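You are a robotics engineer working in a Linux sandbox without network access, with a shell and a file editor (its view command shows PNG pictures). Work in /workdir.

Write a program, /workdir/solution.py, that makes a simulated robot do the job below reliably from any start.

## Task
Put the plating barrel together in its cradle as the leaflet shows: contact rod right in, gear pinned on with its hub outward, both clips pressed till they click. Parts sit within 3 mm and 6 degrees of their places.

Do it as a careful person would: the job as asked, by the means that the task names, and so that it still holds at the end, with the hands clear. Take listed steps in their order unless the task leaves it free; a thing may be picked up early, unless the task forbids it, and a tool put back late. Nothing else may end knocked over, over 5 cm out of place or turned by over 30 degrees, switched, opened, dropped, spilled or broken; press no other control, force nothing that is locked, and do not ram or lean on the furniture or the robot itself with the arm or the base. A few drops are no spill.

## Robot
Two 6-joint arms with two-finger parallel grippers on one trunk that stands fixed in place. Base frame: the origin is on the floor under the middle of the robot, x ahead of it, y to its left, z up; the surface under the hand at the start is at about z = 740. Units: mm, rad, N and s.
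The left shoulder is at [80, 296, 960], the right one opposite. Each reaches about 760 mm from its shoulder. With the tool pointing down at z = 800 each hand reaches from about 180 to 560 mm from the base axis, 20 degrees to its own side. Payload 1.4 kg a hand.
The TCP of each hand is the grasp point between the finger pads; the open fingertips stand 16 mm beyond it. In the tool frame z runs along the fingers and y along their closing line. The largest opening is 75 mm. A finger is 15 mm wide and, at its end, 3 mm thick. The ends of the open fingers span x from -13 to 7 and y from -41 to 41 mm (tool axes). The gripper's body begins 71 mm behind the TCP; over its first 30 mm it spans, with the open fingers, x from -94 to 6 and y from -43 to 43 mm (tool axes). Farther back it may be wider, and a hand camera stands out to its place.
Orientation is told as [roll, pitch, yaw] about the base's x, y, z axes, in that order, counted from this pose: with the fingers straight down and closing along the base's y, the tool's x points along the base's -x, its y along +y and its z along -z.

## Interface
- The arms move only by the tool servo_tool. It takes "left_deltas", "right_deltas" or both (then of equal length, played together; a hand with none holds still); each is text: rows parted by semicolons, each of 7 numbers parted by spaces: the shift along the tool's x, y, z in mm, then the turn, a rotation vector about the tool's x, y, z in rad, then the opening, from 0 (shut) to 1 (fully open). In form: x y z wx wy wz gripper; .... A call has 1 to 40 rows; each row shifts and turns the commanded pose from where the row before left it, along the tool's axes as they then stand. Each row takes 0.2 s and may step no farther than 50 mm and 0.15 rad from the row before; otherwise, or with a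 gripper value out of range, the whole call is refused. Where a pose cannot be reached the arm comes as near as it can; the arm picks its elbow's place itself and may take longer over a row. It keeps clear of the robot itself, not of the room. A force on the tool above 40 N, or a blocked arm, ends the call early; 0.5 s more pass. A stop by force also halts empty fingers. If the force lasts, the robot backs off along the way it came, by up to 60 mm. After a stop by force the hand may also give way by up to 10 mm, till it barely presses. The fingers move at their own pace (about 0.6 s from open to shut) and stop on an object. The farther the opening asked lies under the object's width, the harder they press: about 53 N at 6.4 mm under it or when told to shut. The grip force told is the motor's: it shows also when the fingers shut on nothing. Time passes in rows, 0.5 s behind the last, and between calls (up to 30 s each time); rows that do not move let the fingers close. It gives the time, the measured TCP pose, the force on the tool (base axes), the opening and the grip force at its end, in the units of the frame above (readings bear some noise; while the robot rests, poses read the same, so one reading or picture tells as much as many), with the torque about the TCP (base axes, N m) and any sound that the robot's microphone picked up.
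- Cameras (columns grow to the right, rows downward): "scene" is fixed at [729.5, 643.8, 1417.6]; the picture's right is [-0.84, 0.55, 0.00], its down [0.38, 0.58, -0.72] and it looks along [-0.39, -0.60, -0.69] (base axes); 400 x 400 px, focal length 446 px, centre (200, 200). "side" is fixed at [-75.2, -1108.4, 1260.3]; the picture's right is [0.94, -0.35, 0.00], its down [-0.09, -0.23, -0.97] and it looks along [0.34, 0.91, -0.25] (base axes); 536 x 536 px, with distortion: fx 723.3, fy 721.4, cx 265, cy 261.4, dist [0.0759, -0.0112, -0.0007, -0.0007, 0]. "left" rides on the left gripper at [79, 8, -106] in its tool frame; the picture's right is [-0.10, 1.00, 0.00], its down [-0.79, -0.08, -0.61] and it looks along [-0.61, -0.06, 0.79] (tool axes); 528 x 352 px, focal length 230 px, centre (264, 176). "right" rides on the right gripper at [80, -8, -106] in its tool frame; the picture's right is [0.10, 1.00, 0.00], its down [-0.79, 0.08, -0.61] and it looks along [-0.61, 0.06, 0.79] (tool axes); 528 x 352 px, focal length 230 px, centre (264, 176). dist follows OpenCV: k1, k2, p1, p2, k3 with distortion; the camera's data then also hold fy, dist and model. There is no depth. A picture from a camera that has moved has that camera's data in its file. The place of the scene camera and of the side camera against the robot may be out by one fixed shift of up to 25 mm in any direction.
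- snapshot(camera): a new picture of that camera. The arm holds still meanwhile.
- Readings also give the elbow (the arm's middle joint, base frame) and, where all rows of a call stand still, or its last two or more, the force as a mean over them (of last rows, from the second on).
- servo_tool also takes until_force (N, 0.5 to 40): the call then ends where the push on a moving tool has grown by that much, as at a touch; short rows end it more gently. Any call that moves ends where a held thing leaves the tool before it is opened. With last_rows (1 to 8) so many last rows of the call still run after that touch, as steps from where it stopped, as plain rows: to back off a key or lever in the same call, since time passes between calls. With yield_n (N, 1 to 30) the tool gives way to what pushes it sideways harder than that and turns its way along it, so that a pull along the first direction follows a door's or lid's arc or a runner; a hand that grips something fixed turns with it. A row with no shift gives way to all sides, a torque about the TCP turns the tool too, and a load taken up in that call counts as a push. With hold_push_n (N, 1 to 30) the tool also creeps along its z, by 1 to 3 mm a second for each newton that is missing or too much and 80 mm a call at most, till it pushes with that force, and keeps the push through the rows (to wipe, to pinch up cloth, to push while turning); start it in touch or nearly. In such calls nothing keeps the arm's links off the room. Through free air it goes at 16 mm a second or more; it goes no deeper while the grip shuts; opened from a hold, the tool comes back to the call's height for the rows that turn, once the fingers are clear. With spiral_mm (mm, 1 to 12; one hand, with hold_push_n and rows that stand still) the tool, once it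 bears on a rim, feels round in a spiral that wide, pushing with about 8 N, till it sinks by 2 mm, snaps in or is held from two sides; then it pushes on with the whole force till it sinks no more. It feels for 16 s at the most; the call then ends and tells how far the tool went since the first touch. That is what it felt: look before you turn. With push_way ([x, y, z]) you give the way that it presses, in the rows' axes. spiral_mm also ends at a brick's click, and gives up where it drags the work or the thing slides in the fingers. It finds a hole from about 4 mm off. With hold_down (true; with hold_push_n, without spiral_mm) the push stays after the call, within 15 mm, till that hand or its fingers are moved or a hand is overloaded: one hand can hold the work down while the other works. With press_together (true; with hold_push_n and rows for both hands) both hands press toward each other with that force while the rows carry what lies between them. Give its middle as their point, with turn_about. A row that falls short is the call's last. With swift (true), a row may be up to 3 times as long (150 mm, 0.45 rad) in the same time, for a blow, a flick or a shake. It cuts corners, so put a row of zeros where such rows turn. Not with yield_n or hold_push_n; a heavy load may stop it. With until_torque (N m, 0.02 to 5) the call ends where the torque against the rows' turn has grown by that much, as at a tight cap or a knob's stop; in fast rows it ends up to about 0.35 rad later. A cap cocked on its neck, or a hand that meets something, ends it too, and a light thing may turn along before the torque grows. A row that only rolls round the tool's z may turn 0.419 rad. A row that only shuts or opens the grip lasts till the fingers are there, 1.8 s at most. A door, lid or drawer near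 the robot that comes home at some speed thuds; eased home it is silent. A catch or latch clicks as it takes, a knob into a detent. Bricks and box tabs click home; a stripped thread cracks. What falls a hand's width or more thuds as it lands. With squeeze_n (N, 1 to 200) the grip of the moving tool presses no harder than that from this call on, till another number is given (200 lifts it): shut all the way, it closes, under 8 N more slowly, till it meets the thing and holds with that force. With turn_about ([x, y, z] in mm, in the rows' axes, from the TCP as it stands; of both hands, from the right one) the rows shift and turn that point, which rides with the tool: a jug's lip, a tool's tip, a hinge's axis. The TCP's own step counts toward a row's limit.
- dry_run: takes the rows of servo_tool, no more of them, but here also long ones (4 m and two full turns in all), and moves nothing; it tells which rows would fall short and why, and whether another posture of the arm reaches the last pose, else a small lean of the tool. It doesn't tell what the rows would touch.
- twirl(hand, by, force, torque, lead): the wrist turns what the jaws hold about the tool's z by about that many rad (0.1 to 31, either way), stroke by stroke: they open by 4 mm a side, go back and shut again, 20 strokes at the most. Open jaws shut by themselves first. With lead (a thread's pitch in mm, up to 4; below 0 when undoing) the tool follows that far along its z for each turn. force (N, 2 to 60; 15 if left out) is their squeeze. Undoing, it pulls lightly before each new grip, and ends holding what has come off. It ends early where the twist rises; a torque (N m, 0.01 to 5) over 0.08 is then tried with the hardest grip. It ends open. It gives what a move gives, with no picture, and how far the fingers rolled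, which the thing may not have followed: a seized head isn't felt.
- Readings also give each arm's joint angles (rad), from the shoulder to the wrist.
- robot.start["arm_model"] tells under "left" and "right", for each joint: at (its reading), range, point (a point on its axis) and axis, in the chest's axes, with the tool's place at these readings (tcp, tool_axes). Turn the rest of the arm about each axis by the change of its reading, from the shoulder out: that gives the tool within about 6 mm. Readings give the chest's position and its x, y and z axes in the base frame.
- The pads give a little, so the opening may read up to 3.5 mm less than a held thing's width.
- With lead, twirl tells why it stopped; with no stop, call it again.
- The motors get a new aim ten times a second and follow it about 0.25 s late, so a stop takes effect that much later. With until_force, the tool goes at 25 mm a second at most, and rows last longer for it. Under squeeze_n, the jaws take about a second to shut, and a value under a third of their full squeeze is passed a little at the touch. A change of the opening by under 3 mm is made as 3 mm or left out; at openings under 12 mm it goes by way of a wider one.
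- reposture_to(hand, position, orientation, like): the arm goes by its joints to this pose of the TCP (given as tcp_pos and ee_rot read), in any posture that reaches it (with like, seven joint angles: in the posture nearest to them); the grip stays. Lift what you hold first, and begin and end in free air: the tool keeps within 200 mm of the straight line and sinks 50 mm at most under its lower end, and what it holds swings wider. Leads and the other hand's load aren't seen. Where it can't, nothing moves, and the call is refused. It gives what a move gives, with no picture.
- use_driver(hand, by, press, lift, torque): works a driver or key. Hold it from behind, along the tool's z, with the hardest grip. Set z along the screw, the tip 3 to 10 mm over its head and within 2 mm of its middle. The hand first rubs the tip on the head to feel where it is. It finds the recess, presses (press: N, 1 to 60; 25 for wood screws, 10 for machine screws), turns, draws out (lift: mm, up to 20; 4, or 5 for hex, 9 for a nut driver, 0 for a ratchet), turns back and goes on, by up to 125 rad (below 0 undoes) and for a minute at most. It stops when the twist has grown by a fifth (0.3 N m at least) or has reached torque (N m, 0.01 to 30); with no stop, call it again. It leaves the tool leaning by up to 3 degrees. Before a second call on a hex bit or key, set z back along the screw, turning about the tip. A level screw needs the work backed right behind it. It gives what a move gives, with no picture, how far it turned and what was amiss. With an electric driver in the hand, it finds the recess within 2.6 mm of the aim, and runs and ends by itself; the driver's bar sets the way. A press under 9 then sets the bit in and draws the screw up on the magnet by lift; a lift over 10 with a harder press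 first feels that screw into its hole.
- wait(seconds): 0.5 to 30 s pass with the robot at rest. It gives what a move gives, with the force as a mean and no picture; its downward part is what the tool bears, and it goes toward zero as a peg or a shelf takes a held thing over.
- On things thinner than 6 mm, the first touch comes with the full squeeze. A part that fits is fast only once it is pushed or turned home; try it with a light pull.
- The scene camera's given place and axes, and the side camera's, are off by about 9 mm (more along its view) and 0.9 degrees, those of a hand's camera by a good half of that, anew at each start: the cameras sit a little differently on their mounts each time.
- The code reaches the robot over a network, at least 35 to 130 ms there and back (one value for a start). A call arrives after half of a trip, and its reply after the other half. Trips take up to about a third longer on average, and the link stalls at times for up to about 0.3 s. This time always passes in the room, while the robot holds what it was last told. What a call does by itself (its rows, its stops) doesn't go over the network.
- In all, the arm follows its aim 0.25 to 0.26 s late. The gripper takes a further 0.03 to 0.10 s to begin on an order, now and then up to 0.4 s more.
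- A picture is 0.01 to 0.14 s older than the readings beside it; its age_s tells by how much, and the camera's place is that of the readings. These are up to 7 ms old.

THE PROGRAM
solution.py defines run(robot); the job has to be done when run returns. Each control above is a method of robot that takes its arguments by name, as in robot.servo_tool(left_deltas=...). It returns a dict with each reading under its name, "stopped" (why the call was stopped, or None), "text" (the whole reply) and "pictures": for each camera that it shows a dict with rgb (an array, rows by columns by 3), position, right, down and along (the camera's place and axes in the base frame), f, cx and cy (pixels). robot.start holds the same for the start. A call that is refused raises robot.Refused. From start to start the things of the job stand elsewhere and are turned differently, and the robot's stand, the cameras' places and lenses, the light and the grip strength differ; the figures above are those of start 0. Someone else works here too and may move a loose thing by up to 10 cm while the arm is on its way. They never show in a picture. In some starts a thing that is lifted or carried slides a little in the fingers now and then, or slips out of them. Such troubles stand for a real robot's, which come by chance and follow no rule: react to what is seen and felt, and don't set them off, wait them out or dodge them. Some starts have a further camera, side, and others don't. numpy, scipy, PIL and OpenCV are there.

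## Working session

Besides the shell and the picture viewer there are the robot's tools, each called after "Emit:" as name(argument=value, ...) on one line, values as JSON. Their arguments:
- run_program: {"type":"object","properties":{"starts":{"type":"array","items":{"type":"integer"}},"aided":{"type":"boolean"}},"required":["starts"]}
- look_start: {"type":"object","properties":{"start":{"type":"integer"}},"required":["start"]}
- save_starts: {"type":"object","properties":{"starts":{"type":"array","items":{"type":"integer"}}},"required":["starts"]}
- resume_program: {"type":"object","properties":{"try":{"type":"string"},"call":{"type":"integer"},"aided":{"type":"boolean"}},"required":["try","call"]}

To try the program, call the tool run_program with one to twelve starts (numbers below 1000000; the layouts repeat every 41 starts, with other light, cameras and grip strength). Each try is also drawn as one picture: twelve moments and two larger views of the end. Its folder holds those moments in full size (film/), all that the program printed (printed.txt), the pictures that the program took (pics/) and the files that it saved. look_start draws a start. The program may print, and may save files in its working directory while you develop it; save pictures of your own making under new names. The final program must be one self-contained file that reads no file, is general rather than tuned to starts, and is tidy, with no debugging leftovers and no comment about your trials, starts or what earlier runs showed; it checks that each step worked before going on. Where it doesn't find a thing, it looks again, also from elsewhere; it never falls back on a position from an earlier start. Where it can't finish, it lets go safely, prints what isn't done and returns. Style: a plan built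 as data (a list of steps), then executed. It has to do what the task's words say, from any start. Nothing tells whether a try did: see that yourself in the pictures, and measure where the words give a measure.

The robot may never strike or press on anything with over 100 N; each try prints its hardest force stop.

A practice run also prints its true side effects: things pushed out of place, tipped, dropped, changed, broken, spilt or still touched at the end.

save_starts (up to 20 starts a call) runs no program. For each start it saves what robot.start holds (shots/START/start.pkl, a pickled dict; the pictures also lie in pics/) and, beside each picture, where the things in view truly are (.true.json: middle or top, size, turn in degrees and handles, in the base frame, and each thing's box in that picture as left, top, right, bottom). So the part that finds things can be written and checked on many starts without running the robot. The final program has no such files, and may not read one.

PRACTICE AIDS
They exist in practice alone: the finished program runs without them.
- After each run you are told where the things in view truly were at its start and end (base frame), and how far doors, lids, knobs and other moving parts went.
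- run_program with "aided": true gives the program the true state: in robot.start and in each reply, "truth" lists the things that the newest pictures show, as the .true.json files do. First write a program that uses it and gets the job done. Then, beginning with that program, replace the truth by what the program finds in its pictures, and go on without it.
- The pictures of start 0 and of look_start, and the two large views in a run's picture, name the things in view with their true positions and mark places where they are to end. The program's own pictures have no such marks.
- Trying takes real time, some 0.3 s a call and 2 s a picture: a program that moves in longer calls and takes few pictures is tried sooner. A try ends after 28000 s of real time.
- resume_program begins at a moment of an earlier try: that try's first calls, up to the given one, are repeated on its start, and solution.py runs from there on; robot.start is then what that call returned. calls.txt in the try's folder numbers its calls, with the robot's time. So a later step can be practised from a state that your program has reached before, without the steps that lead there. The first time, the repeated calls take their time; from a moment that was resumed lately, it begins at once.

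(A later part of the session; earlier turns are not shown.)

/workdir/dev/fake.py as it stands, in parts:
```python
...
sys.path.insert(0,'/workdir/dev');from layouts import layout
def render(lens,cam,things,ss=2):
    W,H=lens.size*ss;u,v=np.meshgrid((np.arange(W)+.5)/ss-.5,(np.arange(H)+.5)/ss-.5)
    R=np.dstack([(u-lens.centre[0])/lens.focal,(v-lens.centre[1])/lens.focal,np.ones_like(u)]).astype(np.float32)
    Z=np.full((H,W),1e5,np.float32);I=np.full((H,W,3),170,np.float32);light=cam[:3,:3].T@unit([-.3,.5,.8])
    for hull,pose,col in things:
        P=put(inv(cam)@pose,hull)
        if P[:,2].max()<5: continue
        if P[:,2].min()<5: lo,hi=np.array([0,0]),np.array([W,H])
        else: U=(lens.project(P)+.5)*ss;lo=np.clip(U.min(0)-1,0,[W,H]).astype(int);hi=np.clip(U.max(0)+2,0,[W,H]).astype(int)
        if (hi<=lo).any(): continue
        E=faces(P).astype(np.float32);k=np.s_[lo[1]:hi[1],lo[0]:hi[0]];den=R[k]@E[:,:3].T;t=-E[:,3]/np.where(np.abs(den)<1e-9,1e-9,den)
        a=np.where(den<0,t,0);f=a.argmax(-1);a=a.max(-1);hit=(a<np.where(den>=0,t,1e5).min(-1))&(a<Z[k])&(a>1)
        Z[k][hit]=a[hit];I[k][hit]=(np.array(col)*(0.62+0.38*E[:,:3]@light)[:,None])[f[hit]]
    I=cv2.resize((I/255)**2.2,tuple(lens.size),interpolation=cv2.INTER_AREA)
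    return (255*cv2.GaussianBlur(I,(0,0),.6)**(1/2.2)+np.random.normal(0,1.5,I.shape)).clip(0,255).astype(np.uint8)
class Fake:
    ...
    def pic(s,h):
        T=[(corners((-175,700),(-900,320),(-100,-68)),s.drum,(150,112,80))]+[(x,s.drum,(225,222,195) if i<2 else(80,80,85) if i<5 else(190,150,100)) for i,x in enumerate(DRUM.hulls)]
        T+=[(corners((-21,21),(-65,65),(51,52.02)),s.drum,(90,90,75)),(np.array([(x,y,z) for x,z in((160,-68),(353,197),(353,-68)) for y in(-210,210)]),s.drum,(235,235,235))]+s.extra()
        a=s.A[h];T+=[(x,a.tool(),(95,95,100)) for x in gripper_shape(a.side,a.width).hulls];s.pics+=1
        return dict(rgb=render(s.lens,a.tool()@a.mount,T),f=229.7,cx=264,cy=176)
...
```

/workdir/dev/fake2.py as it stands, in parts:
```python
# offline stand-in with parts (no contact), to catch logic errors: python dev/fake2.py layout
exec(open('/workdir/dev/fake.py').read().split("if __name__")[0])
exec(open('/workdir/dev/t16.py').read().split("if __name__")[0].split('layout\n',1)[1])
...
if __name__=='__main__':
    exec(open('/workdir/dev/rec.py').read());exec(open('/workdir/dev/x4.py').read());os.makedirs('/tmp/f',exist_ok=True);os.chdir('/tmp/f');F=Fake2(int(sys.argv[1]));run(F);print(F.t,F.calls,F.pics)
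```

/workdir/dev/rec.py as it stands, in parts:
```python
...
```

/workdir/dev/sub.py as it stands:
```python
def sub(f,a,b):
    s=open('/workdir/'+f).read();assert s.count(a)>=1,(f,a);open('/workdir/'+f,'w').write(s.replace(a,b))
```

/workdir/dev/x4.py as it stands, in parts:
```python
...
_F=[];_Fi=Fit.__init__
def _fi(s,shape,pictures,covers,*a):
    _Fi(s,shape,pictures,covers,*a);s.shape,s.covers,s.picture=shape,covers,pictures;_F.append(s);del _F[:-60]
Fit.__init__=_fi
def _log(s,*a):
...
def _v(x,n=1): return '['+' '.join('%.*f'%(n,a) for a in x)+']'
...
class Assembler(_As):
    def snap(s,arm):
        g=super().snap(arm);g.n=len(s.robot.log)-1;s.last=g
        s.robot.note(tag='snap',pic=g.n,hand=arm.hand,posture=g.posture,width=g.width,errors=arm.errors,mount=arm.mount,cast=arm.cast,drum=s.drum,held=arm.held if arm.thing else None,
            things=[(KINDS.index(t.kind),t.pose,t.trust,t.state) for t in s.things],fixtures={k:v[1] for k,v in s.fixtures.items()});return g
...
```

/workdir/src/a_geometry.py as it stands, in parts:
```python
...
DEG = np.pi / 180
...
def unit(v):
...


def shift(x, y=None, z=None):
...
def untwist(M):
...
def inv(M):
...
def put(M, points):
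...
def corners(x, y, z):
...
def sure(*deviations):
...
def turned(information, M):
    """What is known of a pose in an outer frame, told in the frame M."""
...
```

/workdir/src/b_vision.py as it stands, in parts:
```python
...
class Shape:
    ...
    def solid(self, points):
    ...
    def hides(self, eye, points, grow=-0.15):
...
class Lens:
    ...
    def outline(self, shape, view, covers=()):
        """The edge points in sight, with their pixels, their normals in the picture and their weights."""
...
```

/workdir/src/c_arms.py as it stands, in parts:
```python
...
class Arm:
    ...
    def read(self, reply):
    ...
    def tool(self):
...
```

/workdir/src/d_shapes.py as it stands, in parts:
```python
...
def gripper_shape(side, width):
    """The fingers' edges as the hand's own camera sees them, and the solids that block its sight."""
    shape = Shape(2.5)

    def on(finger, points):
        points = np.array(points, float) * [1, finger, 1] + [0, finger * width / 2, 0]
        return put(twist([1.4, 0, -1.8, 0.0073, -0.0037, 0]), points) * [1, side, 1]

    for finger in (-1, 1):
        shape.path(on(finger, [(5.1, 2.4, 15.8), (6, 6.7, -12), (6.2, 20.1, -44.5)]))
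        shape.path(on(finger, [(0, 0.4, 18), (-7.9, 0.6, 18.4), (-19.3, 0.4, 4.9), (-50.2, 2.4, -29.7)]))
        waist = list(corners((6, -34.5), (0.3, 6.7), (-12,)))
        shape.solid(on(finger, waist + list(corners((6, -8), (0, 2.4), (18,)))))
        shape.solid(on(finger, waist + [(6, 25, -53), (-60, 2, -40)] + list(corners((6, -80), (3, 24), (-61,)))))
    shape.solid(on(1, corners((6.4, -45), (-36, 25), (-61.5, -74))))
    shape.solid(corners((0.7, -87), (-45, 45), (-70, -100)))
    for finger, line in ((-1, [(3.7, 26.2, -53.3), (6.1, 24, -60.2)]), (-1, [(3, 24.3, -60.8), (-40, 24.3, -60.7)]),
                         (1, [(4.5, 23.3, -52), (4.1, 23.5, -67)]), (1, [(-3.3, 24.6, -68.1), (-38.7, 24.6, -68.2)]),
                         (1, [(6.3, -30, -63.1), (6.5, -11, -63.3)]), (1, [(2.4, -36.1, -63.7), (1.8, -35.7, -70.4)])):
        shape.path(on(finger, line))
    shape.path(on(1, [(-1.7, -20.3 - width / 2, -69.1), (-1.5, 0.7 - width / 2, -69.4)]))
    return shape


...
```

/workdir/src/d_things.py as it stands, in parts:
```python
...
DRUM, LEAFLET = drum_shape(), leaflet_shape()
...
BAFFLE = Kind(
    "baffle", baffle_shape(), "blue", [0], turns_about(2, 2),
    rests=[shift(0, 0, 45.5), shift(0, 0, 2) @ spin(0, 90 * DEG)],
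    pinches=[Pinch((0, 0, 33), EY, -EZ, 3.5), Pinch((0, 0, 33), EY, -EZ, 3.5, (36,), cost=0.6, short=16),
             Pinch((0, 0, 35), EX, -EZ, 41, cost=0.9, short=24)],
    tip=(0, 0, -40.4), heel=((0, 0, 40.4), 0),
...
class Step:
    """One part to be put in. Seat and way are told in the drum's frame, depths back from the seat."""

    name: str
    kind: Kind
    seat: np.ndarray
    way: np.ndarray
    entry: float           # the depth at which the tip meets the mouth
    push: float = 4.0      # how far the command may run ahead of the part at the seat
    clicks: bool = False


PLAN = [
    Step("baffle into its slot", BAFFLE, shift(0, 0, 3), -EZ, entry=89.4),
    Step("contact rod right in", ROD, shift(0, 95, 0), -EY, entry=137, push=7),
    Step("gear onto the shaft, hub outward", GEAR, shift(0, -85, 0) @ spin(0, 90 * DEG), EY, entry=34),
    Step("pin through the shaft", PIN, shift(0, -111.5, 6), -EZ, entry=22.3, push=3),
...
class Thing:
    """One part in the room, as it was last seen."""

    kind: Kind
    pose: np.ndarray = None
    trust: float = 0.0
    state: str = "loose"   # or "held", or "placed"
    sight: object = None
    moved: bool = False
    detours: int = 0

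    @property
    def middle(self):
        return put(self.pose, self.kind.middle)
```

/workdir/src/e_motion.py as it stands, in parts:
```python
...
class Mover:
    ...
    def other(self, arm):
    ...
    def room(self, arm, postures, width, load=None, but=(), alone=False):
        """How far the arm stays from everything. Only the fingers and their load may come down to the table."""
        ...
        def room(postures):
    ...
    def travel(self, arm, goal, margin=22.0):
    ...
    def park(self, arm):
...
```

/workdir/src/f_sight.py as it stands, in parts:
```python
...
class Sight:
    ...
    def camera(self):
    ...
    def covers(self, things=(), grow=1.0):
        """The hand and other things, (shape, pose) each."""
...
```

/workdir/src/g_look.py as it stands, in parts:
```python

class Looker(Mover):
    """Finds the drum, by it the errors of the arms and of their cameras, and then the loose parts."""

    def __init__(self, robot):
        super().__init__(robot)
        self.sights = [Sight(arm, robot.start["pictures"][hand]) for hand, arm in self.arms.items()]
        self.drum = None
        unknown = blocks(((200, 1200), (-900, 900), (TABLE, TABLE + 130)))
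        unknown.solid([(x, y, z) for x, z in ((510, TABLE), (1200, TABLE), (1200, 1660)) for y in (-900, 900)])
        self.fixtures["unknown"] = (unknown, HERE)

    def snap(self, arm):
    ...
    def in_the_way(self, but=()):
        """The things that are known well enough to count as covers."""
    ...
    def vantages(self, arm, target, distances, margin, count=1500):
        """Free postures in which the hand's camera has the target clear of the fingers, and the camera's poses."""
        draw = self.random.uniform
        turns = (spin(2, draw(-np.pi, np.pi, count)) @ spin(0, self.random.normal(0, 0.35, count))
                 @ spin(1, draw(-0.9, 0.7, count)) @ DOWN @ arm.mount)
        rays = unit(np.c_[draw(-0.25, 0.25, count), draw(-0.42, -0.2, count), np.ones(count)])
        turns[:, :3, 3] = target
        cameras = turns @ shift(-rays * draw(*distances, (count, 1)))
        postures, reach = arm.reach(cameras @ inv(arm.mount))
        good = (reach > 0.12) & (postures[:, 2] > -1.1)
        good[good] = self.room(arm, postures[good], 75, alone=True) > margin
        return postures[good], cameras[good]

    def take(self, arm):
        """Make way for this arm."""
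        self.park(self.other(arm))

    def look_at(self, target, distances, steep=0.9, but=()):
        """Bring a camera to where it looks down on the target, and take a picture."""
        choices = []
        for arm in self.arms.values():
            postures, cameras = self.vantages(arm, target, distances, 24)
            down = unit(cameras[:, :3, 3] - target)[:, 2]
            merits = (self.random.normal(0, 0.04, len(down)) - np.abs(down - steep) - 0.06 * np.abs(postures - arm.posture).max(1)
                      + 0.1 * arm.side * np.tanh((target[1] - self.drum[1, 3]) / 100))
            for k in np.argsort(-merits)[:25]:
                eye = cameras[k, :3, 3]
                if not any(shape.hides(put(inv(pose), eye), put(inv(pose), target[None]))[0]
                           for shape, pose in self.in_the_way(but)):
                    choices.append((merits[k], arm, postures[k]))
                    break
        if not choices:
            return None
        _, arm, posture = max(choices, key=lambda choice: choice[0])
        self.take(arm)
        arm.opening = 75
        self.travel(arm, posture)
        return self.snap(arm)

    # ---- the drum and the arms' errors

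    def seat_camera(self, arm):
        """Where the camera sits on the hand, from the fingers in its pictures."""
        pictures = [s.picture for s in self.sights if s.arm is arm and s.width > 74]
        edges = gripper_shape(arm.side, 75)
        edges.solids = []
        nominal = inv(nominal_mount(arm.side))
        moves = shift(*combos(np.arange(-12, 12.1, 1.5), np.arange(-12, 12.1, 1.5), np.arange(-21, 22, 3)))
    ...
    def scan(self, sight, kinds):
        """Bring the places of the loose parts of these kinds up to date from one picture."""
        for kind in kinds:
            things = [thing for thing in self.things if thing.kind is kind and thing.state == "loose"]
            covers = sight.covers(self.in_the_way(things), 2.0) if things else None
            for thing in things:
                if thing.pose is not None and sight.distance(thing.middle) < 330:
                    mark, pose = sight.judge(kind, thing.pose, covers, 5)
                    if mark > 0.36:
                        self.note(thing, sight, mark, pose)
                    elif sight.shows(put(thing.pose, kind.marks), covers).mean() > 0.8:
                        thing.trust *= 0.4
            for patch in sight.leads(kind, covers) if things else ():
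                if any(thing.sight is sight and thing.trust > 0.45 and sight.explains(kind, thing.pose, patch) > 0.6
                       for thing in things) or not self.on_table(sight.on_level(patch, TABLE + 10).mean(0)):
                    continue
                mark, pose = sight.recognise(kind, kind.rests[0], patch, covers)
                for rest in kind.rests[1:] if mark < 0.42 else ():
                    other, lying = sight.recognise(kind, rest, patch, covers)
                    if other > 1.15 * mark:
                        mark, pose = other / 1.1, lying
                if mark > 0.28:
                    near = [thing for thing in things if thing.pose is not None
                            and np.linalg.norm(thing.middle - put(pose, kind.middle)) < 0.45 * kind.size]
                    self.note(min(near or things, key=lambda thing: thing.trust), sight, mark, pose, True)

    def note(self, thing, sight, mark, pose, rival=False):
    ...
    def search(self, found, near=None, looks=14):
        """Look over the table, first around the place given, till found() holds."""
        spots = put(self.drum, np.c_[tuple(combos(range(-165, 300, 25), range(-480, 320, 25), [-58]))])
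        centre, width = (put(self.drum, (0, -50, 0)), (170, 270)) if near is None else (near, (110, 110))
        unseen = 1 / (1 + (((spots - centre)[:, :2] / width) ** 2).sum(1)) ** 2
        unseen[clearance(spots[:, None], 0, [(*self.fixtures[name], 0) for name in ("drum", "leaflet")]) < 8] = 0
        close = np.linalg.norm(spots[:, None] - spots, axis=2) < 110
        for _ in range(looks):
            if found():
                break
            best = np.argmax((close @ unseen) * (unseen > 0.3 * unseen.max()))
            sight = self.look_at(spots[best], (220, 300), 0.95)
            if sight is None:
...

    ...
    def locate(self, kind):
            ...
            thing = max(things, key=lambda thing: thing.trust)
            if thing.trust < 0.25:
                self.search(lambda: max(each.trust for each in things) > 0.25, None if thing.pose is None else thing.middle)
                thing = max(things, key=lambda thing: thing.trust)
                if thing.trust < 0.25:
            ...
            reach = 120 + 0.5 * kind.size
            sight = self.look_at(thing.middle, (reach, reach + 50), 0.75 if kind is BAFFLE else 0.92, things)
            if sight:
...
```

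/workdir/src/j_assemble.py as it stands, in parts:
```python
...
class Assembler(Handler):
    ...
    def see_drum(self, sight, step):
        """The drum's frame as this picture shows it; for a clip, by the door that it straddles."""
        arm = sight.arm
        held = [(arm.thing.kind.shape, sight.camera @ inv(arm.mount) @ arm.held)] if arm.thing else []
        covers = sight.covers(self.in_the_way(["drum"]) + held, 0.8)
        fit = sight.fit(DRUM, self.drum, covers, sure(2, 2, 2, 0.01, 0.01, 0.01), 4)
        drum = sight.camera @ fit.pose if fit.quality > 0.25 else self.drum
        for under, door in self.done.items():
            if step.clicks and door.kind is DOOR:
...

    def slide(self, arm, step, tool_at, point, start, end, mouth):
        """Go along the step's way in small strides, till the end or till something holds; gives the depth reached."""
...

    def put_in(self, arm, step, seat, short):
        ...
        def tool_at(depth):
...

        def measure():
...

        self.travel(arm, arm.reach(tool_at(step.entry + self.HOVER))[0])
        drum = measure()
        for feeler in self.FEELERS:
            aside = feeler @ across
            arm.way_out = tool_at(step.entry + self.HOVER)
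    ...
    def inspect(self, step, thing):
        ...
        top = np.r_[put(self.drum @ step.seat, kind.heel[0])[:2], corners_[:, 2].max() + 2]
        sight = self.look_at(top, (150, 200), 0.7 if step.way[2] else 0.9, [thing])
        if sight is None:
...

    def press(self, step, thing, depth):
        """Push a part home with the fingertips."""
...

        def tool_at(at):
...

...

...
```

```bash
cat /tmp/bash_jobs.1000/8d8e282d2e5e/stdout; cut -c1-200 /tmp/f/trace.txt | head -120
```

```text
 49  124s survey cpu 41 drum [444.6 1.0 808.0] leaflet 0.65 [161 0] q [0.65 0.66 0.49 0.47 0.47 0.61 0.54 0.56 0.56 0.38 0.47 0.54 0.56 0.57] cast ['[0.02 0.17]', '[0.01 0.13]']
 49  124s    baffle 0.69 [-119 129 -23] [ 1.5 -1.   0.1]
 49  124s    contact rod 0.42 [99 163 -53] [ -0.6 -10.6  -0.3]
 49  124s    gear 0.60 [-150 -168 -59] [0.2 0.5 0.3]
 49  124s    pin 0.62 [-63 -191 -62] [ 0.7  0.9 -0.4]
 49  124s    door 0.65 [-152 -30 -54] [-0.8  3.5  1.3]
 49  124s    clip 0.53 [2 -176 -54] [ 0.1  2.  -0.8]
 49  124s    clip 0.65 [5 -301 -53] [ 0.2  2.7 -0.2]
 52  134s locate baffle 0.59 [-120 127 -23] [ 0.2 -3.   0.3]
 52  134s choose left direct merit 2.2 width 4 lean 24 spot cpu 47
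 54  137s  pregrasp q 0.56 [-2.4 -2.5 0.0][-0.9 0.0 -0.3] [-2.2 -5.5  0.3]
 61  144s  lower 0.2 miss [0.1 0.3 -0.2] F [0 0 0]
 62  145s  grip 0 -> 2.5
 64  147s  held 0.56 tip [-0.5 0.8 -0.6] turn [0.0 0.8 -0.0] w 2.5
 66  150s  held 0.59 tip [0.1 0.0 -0.2] turn [-0.0 0.0 -0.1] w 2.5
 66  150s  drum 0.58/252  mouth [-3.3 -4.0 0.1] [-0.9 1.5 -0.3]
 70  153s  held 0.56 tip [-0.0 -0.0 -0.1] turn [0.0 -0.2 -0.0] w 2.5
 70  153s  drum 0.59/257  mouth [-2.6 -3.7 0.2] [-0.9 1.5 -0.3]
104  184s  slide 91:89.7[-0.3 0.2]F0 89:87.4[-0.4 0.4]F0 87:85.0[-0.4 0.5]F0 85:83.0[-0.4 0.5]F0 83:81.0[-0.4 0.6]F0 79:77.0[-0.3 0.6]F0 75:73.0[-0.3 0.7]F0 71:69.0[-0.3 0.8]F0 67:65.1[-0.2 0.9]F0 .. 
106  186s  grip 10 -> 9.5
109  189s  drum 0.57/264  mouth [-1.9 -3.6 -0.4] [-1.0 1.7 -0.3]
109  189s inspect None q 0.03 [0.0 -0.3 11.8] [0.8 0.1 -0.4] [([-120.0, 130.0, -23.0], -90.0, 90)]
111  192s  drum 0.68/273  mouth [-1.6 -2.7 0.8] [-0.6 1.4 -0.3]
111  192s inspect None q 0.06 [-0.1 -0.3 12.3] [0.7 -0.3 -0.3] [([-120.0, 130.0, -23.0], -90.0, 90)]
111  192s TROUBLE Trouble('the baffle is not in its place')
143  254s TROUBLE Trouble('the baffle was not found')
179  364s TROUBLE Trouble('the baffle was not found')
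211  432s TROUBLE Trouble('the baffle was not found')
246  527s TROUBLE Trouble('the baffle was not found')
279  609s TROUBLE Trouble('the baffle was not found')
316  716s TROUBLE Trouble('the baffle was not found')
```

```bash
kill -- -$(cat /tmp/bash_jobs.1000/8d8e282d2e5e/pid); cd /workdir && python - <<'E'
exec(open('/workdir/dev/sub.py').read())
sub('dev/fake.py',"(225,222,195) if i<2 else(80,80,85) if i<5 else","(225,222,195) if i<9 else(80,80,85) if i<12 else")
sub('dev/fake.py',"T+=[(corners((-21,21),(-65,65),(51,52.02)),s.drum,(90,90,75)),(np","T+=[(np")
sub('dev/fake.py',"def render(lens,cam,things,ss=2)","def render(lens,cam,things,ss=1)")
E
export OMP_NUM_THREADS=1 OPENBLAS_NUM_THREADS=1; rm -f /tmp/f/trace.txt; timeout 420 python dev/fake2.py 2; cut -c1-150 /tmp/f/trace.txt | grep -v slide | tail -70
```

```text
gear onto the shaft, hub outward: no hand can take the gear
gear onto the shaft, hub outward: no hand can take the gear
gear onto the shaft, hub outward: no hand can take the gear
gear onto the shaft, hub outward: no hand can take the gear
gear onto the shaft, hub outward: no hand can take the gear
gear onto the shaft, hub outward: no hand can take the gear
gear onto the shaft, hub outward: no hand can take the gear
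gear onto the shaft, hub outward: no hand can take the gear
gave up on the gear
Not done: gear onto the shaft, hub outward; pin through the shaft; door onto the collar; clip at the gear's end; clip at the rod's end
t 308 cpu 104
307.6000000000005 178 40
 38   86s survey cpu 41 drum [445.2 -0.7 808.0] leaflet 0.73 [161 0] q [0.56 0.73 0.59 0.63 0.65 0.76 0.59 0.56 0.64 0.60 0.58 0.55 0.75 0.62] cast ['
 38   86s    baffle 0.61 [-119 130 -22] [1.1 0.3 0.6]
 38   86s    contact rod 0.46 [102 177 -52] [2.5 2.6 0.6]
 38   86s    gear 0.42 [-149 -169 -59] [ 0.7 -0.4 -0. ]
 38   86s    pin 0.75 [-63 -193 -62] [ 0.9 -0.5  0.4]
 38   86s    door 0.48 [-150 -33 -55] [1.  0.1 0.1]
 38   86s    clip 0.62 [3 -178 -53] [ 1.  -0.4  0.2]
 38   86s    clip 0.38 [7 -305 -52] [ 1.1 -1.2  0.6]
 40   89s locate baffle 0.58 [-118 131 -22] [2.1 1.  1.3]
 40   89s choose right direct merit 2.2 width 4 lean 18 spot cpu 45
 43  104s  pregrasp q 0.60 [-1.9 -0.7 0.5][0.0 -0.0 0.9] [0.2 0.4 1.8]
 50  111s  lower 0.9 miss [0.1 -0.0 -0.9] F [0 0 0]
 51  112s  grip 0 -> 2.5
 53  114s  held 0.67 tip [0.2 -0.1 0.2] turn [0.1 -0.2 -0.3] w 2.5
 55  117s  held 0.66 tip [0.1 -0.0 -0.0] turn [0.0 0.0 -0.0] w 2.5
 55  117s  drum 0.64/254  mouth [0.7 0.9 -0.2] [0.2 -0.2 0.2]
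 60  121s  held 0.66 tip [-0.0 0.0 -0.0] turn [-0.0 -0.0 -0.0] w 2.5
 60  121s  drum 0.65/273  mouth [0.3 0.7 -0.2] [0.1 -0.2 0.2]
 88  147s  held 0.66 tip [-0.0 0.0 -0.0] turn [-0.0 -0.0 -0.0] w 2.5
 88  147s  drum 0.66/272  mouth [0.2 0.7 -0.2] [0.1 -0.2 0.1]
123  179s  grip 10 -> 9.5
126  183s  drum 0.69/270  mouth [-0.4 -0.1 -0.5] [-0.2 -0.1 0.1]
126  183s inspect -2.1 q 0.68 [-0.0 0.3 -2.1] [-0.4 0.0 0.4] [([-120.0, 130.0, -23.0], -90.0, 90)]
129  195s locate contact rod 0.40 [98 181 -52] [-1.2  6.8  0.7]
129  195s choose left direct merit 2.7 width 18 lean 29 spot cpu 51
132  205s  pregrasp q 0.55 [-1.7 -5.2 -1.2][-0.8 0.2 -0.1] [-3.   1.6  0.2]
139  212s  lower 0.3 miss [0.1 0.3 -0.3] F [0 0 0]
140  213s  grip 0 -> 17.0
142  215s  held 0.48 tip [-0.9 0.2 -1.5] turn [0.3 -1.0 -0.3] w 17.0
144  218s  held 0.60 tip [-0.4 0.1 -0.3] turn [0.3 -0.2 -0.2] w 17.0
144  218s  drum 0.35/33  mouth [-2.7 -0.1 4.2] [0.4 0.0 0.3]
148  221s  held 0.57 tip [-0.2 -0.0 0.0] turn [0.1 -0.0 -0.0] w 17.0
148  221s  drum 0.49/21  mouth [-2.8 -0.3 3.6] [0.3 -0.0 0.3]
194  263s  grip 24 -> 24.0
197  268s  drum 0.65/171  mouth [-0.6 1.5 0.4] [-0.1 -0.2 -0.2]
197  268s inspect -4.5 q 0.28 [1.7 -4.5 0.9] [0.3 -0.3 -0.2] [([100.0, 174.0, -53.0], 90.0, 90)]
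201  284s locate gear 0.50 [-149 -163 -59] [0.8 5.3 0.3]
201  284s TROUBLE Trouble('no hand can take the gear')
203  287s locate gear 0.45 [-149 -164 -58] [0.4 4.4 0.7]
203  287s TROUBLE Trouble('no hand can take the gear')
205  288s locate gear 0.43 [-149 -163 -59] [0.6 4.9 0.1]
205  288s TROUBLE Trouble('no hand can take the gear')
207  295s locate gear 0.48 [-148 -166 -58] [1.7 2.5 1. ]
207  295s TROUBLE Trouble('no hand can take the gear')
209  297s locate gear 0.51 [-147 -166 -58] [2.5 2.7 0.8]
209  297s TROUBLE Trouble('no hand can take the gear')
211  299s locate gear 0.48 [-147 -165 -58] [2.9 2.9 0.9]
211  299s TROUBLE Trouble('no hand can take the gear')
213  301s locate gear 0.49 [-150 -167 -58] [-0.   1.7  1.3]
213  301s TROUBLE Trouble('no hand can take the gear')
215  303s locate gear 0.49 [-148 -167 -57] [2.  1.6 1.5]
215  303s TROUBLE Trouble('no hand can take the gear')
```

```bash
cd /workdir && python - <<'E'
exec(open('/workdir/dev/sub.py').read())
s=open('/workdir/src/g_look.py').read();a=s.index('    def take(self');b=s.index('    # ---- the drum and')
sub('src/g_look.py',s[a:b],'''    def take(self, arm):
        """Make way for this arm, unless the other is at work."""
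        if not self.other(arm).thing:
            self.park(self.other(arm))

    def look_at(self, target, distances, liking, but=()):
        """Take a picture of the target with a free hand; liking rates the directions from the target to the camera."""
        blockers, choices = self.in_the_way(but), []
        blockers += [(gripper_shape(arm.side, arm.width), arm.tool()) for arm in self.arms.values() if arm.thing]
        for arm in self.arms.values():
            if arm.thing:
                continue
            postures, cameras = self.vantages(arm, target, distances, 24)
            merits = (liking(unit(cameras[:, :3, 3] - target)) + self.random.normal(0, 0.04, len(cameras))
                      - 0.06 * np.abs(postures - arm.posture).max(1) + 0.1 * arm.side * np.tanh((target[1] - self.drum[1, 3]) / 100))
            for k in np.argsort(-merits)[:60]:
                eye = cameras[k, :3, 3]
                if not any(shape.hides(put(inv(pose), eye), put(inv(pose), target[None]))[0] for shape, pose in blockers):
                    choices.append((merits[k], arm, postures[k]))
                    break
        if not choices:
            return None
        _, arm, posture = max(choices, key=lambda choice: choice[0])
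        self.take(arm)
        arm.opening = 75
        self.travel(arm, posture)
        return self.snap(arm)

''')
sub('src/g_look.py','self.room(arm, postures[good], 75, alone=True) > margin','self.room(arm, postures[good], 75, alone=not self.other(arm).thing) > margin')
sub('src/g_look.py','''

class Looker(Mover):''','''

def from_above(steepness):
    return lambda directions: -np.abs(directions[:, 2] - steepness)


class Looker(Mover):''')
sub('src/g_look.py','(220, 300), 0.95)','(220, 300), from_above(0.95))')
sub('src/g_look.py','0.75 if kind is BAFFLE else 0.92, things)','from_above(0.75 if kind is BAFFLE else 0.92), things)')
sub('src/g_look.py','for rest in kind.rests[1:] if mark < 0.42 else ():','for rest in kind.rests[1:] if any(thing.upset for thing in things) else ():')
sub('src/g_look.py','''            if thing.trust < 0.25:
                self.search(''','''            if thing.trust < 0.25:
                thing.upset = True
                self.search(''')
sub('src/d_things.py','''    moved: bool = False
''','''    moved: bool = False
    upset: bool = False    # it may no longer rest in the usual way
''')
sub('src/d_shapes.py','''    shape.solid(corners((0.7, -87), (-45, 45), (-70, -100)))
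''','''    shape.solid(corners((0.7, -87), (-45, 45), (-70, -100)))
    shape.solid(corners((-8, -80), (-36, 36), (-100, -260)))
''')
sub('src/j_assemble.py','0.7 if step.way[2] else 0.9, [thing])','from_above(0.7 if step.way[2] else 0.9), [thing])')
sub('src/j_assemble.py','''        arm = sight.arm
        held = [(arm.thing.kind.shape, sight.camera @ inv(arm.mount) @ arm.held)] if arm.thing else []
''','''        held = [(arm.thing.kind.shape, arm.tool() @ arm.held) for arm in self.arms.values() if arm.thing]
        held += [(gripper_shape(arm.side, arm.width), arm.tool()) for arm in self.arms.values() if arm is not sight.arm]
''')
sub('src/j_assemble.py','''    def slide(self''','''    def watch(self, arm, step, drum):
        """Let the other hand see, from two sides, how the held part stands to the drum; corrects the hold by that."""
        kind = arm.thing.kind
        part = inv(drum) @ arm.tool() @ arm.held
        known = turned(sure(2.5, 2.5, 2.5, 0.025, 0.025, 0.025), shift(-self.PADS) @ arm.held)
        target, avoided = put(arm.tool() @ arm.held, kind.tip), [step.way]
        for _ in range(2):
            sight = self.look_at(target, (170, 270), lambda directions: -((directions @ np.transpose(avoided)) ** 2).sum(1))
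            if sight is None:
                break
            avoided.append(unit(sight.camera[:3, 3] - target))
            seen = self.see_drum(sight, step)
            others = [(shape, seen @ inv(self.drum) @ pose) for shape, pose in self.in_the_way()]
            hand = (gripper_shape(arm.side, arm.width), seen @ part @ inv(arm.held))
            fit = sight.fit(kind.shape, seen @ part, sight.covers(others + [hand], 1.5), known, 5)
            if fit.quality > 0.3:
                part, known = inv(seen) @ sight.camera @ fit.pose, known + fit.information
        arm.held = inv(arm.tool()) @ drum @ part
        self.park(self.other(arm))

    def slide(self''')
sub('src/j_assemble.py','''        for feeler in self.FEELERS:
''','''        for attempt, feeler in enumerate(self.FEELERS):
''')
sub('src/j_assemble.py','''            drum = measure()
            self.aim(arm, tool_at(step.entry + 6)''','''            if attempt < 2:
                drum = measure()
                if attempt or step.watched:
                    self.watch(arm, step, drum)
            self.aim(arm, tool_at(step.entry + 6)''')
sub('src/d_things.py','''    clicks: bool = False
''','''    clicks: bool = False
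    watched: bool = False  # the fingers hide the mouth from their own camera
''')
sub('src/d_things.py','entry=137, push=7)','entry=137, push=7, watched=True)')
sub('src/d_things.py','EY, entry=34)','EY, entry=34, push=6)')
sub('src/j_assemble.py','''        drum = sight.camera @ fit.pose if fit.quality > 0.25 else self.drum
''','''        drum = sight.camera @ fit.pose if fit.quality > 0.25 and fit.amount > 40 else self.drum
''')
sub('dev/x4.py','''    def press(s''','''    def watch(s,a,step,drum):
        H=a.held;s.watched=[];super().watch(a,step,drum);k=step.kind;q=[]
        for g in s.watched:
            L=[f for f in g.fits if f.shape is k.shape];f=max(L,key=lambda f:f.quality*min(1,f.amount/100)**.5);q.append('%.2f/%.0f'%(f.quality,f.amount)+_v(unit(g.camera[:3,3]-put(a.tool()@H,k.tip))))
            s.robot.note(tag='watch',pic=g.n,px=g.picture.outline(f.shape,f.pose,f.covers)[1].astype(np.float32),q=f.quality,view=f.pose)
        _log(s,' watch',*q,'tip',_v(put(a.tool()@a.held,k.tip)-put(a.tool()@H,k.tip)),'turn',_v(untwist(a.tool()@a.held@inv(a.tool()@H))[3:]/DEG))
    def press(s''')
sub('dev/x4.py','''s.last=g
''','''s.last=g;g.fits=g.picture.fits=[];getattr(s,'watched',[]).append(g)
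''')
sub('dev/x4.py','''_F.append(s);del _F[:-60]''','''_F.append(s);del _F[:-60]
    if shape is not DRUM and len(getattr(pictures,'fits',range(99)))<20: pictures.fits.append(s)''')
E
export OMP_NUM_THREADS=1 OPENBLAS_NUM_THREADS=1; rm -f /tmp/f/trace.txt; timeout 500 python dev/fake2.py 2; cut -c1-150 /tmp/f/trace.txt | grep -v slide | grep -v ' held\| drum\| grip\| lower' | tail -50
```

```text
contact rod right in: the contact rod is not in its place
contact rod right in: the contact rod is not where it was
contact rod right in: the contact rod is not where it was
contact rod right in: the contact rod is not where it was
contact rod right in: the contact rod is not where it was
contact rod right in: the contact rod was not found
contact rod right in: the contact rod is not where it was
contact rod right in: the contact rod is not where it was
gave up on the contact rod
Not done: contact rod right in; gear onto the shaft, hub outward; pin through the shaft; door onto the collar; clip at the gear's end; clip at the rod's end
t 717 cpu 182
716.5999999999984 262 96
 53  144s    baffle 0.60 [-119 130 -22] [1.1 0.3 0.6]
 53  144s    contact rod 0.45 [102 177 -53] [2.8 2.7 0.4]
 53  144s    gear 0.35 [-147 -169 -59] [ 2.4 -0.2 -0.5]
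 53  144s    pin 0.68 [-61 -193 -62] [ 2.2 -0.4  0.4]
 53  144s    door 0.56 [-152 -30 -54] [-0.7  3.7  0.7]
 53  144s    clip 0.64 [3 -178 -53] [ 1.  -0.3  0.2]
 53  144s    clip 0.66 [8 -301 -52] [2.6 2.5 0.9]
 56  155s locate baffle 0.59 [-117 132 -21] [3.2 2.3 1.8]
 56  155s choose right direct merit 2.2 width 4 lean 19 spot cpu 38
 59  168s  pregrasp q 0.66 [2.1 2.1 -0.3][0.5 -0.1 0.2] [1.1 0.2 1.5]
109  237s  watch 0.61/90[-0.8 0.5 0.2] 0.57/107[0.2 0.9 0.4] tip [0.3 -0.0 -0.0] turn [0.2 0.1 -0.1]
148  282s inspect 1.2 q 0.47 [0.5 1.0 1.2] [-0.3 -0.0 0.2] [([-120.0, 130.0, -23.0], -90.0, 90)]
150  285s locate contact rod 0.46 [98 177 -53] [-1.9  2.3  0.3]
150  285s choose left direct merit 2.7 width 18 lean 29 spot cpu 47
152  288s  pregrasp q 0.56 [-0.8 -0.6 -1.2][-0.6 0.3 -0.4] [-3.1  1.7 -0.3]
175  329s  watch 0.48/118[-0.8 0.0 0.5] 0.50/95[-0.0 -0.1 1.0] tip [2.9 -1.0 -4.1] turn [1.2 -0.1 -0.1]
226  379s inspect None q 0.19 [-0.5 -0.4 0.3] [0.1 0.9 0.1] [([100.0, 174.0, -53.0], 90.0, 90)]
228  381s inspect None q 0.24 [0.3 -3.5 0.1] [-1.1 0.5 -0.8] [([100.0, 174.0, -53.0], 90.0, 90)]
228  381s TROUBLE Trouble('the contact rod is not in its place')
248  440s locate contact rod 0.83 [-2 36 7] [-101.7 -138.    59.5]
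248  440s choose left direct merit 1.9 width 18 lean 30 spot cpu 65
251  450s TROUBLE Trouble('the contact rod is not where it was')
269  496s locate contact rod 0.81 [-4 33 8] [-103.9 -140.8   60.7]
269  496s choose left direct merit 1.3 width 18 lean 31 spot cpu 88
271  502s TROUBLE Trouble('the contact rod is not where it was')
273  505s locate contact rod 0.55 [-4 31 6] [-104.1 -142.5   59.4]
273  505s choose left direct merit 1.7 width 18 lean 31 spot cpu 93
275  508s TROUBLE Trouble('the contact rod is not where it was')
277  512s locate contact rod 0.42 [-2 31 7] [-102.1 -142.6   59.6]
277  512s choose left direct merit 1.9 width 18 lean 31 spot cpu 99
279  515s TROUBLE Trouble('the contact rod is not where it was')
311  583s TROUBLE Trouble('the contact rod was not found')
348  689s locate contact rod 0.76 [-6 31 7] [-105.9 -142.7   59.8]
348  689s choose left direct merit 1.1 width 18 lean 31 spot cpu 176
351  703s TROUBLE Trouble('the contact rod is not where it was')
353  707s locate contact rod 0.39 [-3 32 7] [-103.4 -142.1   59.5]
353  707s choose left direct merit 1.8 width 18 lean 31 spot cpu 182
355  710s TROUBLE Trouble('the contact rod is not where it was')
```

```bash
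cd /workdir; ls; ls src dev runs; wc -l src/*.py; cat dev/mk.sh
```

```text
__pycache__
d5
d6
dev
pics
runs
shots
solution.py
src
start0
tab.py
v
dev:
__pycache__
cal.py
cal4.pkl
cal_drum.py
cal_drum0.py
cal_grip.py
cal_grip2.py
cal_grip3.py
cu.py
drum1.pkl
dump.py
dx_left.pkl
dx_right.pkl
env.py
fake.py
fake2.py
g0.pkl
g1.pkl
kin.py
lab.py
layouts.py
mk.sh
mont.py
mt3.pkl
pshape.py
rec.py
shapes.py
sub.py
t1.py
t10.py
t11.py
t12.py
t13.py
t14.py
t15.py
t16.py
t17.py
t18.py
t19.py
t2.py
t20.py
t21.py
t22.py
t23.py
t3.py
t4.py
t5.py
t6.py
t7.py
t8.py
t9.py
vis.py
x1.py
x2.py
x3.py
x4.py

runs:
003_start10
004_start3
005_start3
006_start3
007_start0
007_start22
008_start0
008_start22
009_start34
009_start35
009_start8
009_start9
010_start35
010_start8
010_start9
011_start8
011_start9

src:
a_geometry.py
b_vision.py
c_arms.py
d_shapes.py
d_things.py
e_motion.py
f_sight.py
g_look.py
h_plan.py
i_handle.py
j_assemble.py
  174 src/a_geometry.py
  236 src/b_vision.py
  107 src/c_arms.py
  139 src/d_shapes.py
  140 src/d_things.py
  154 src/e_motion.py
  123 src/f_sight.py
  277 src/g_look.py
  110 src/h_plan.py
  108 src/i_handle.py
  214 src/j_assemble.py
 1782 total
#!/bin/bash
# usage: mk.sh extra.py  -> dev build of solution.py
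cd /workdir; cat src/*.py dev/rec.py "$@" > solution.py; python -m py_compile solution.py
```

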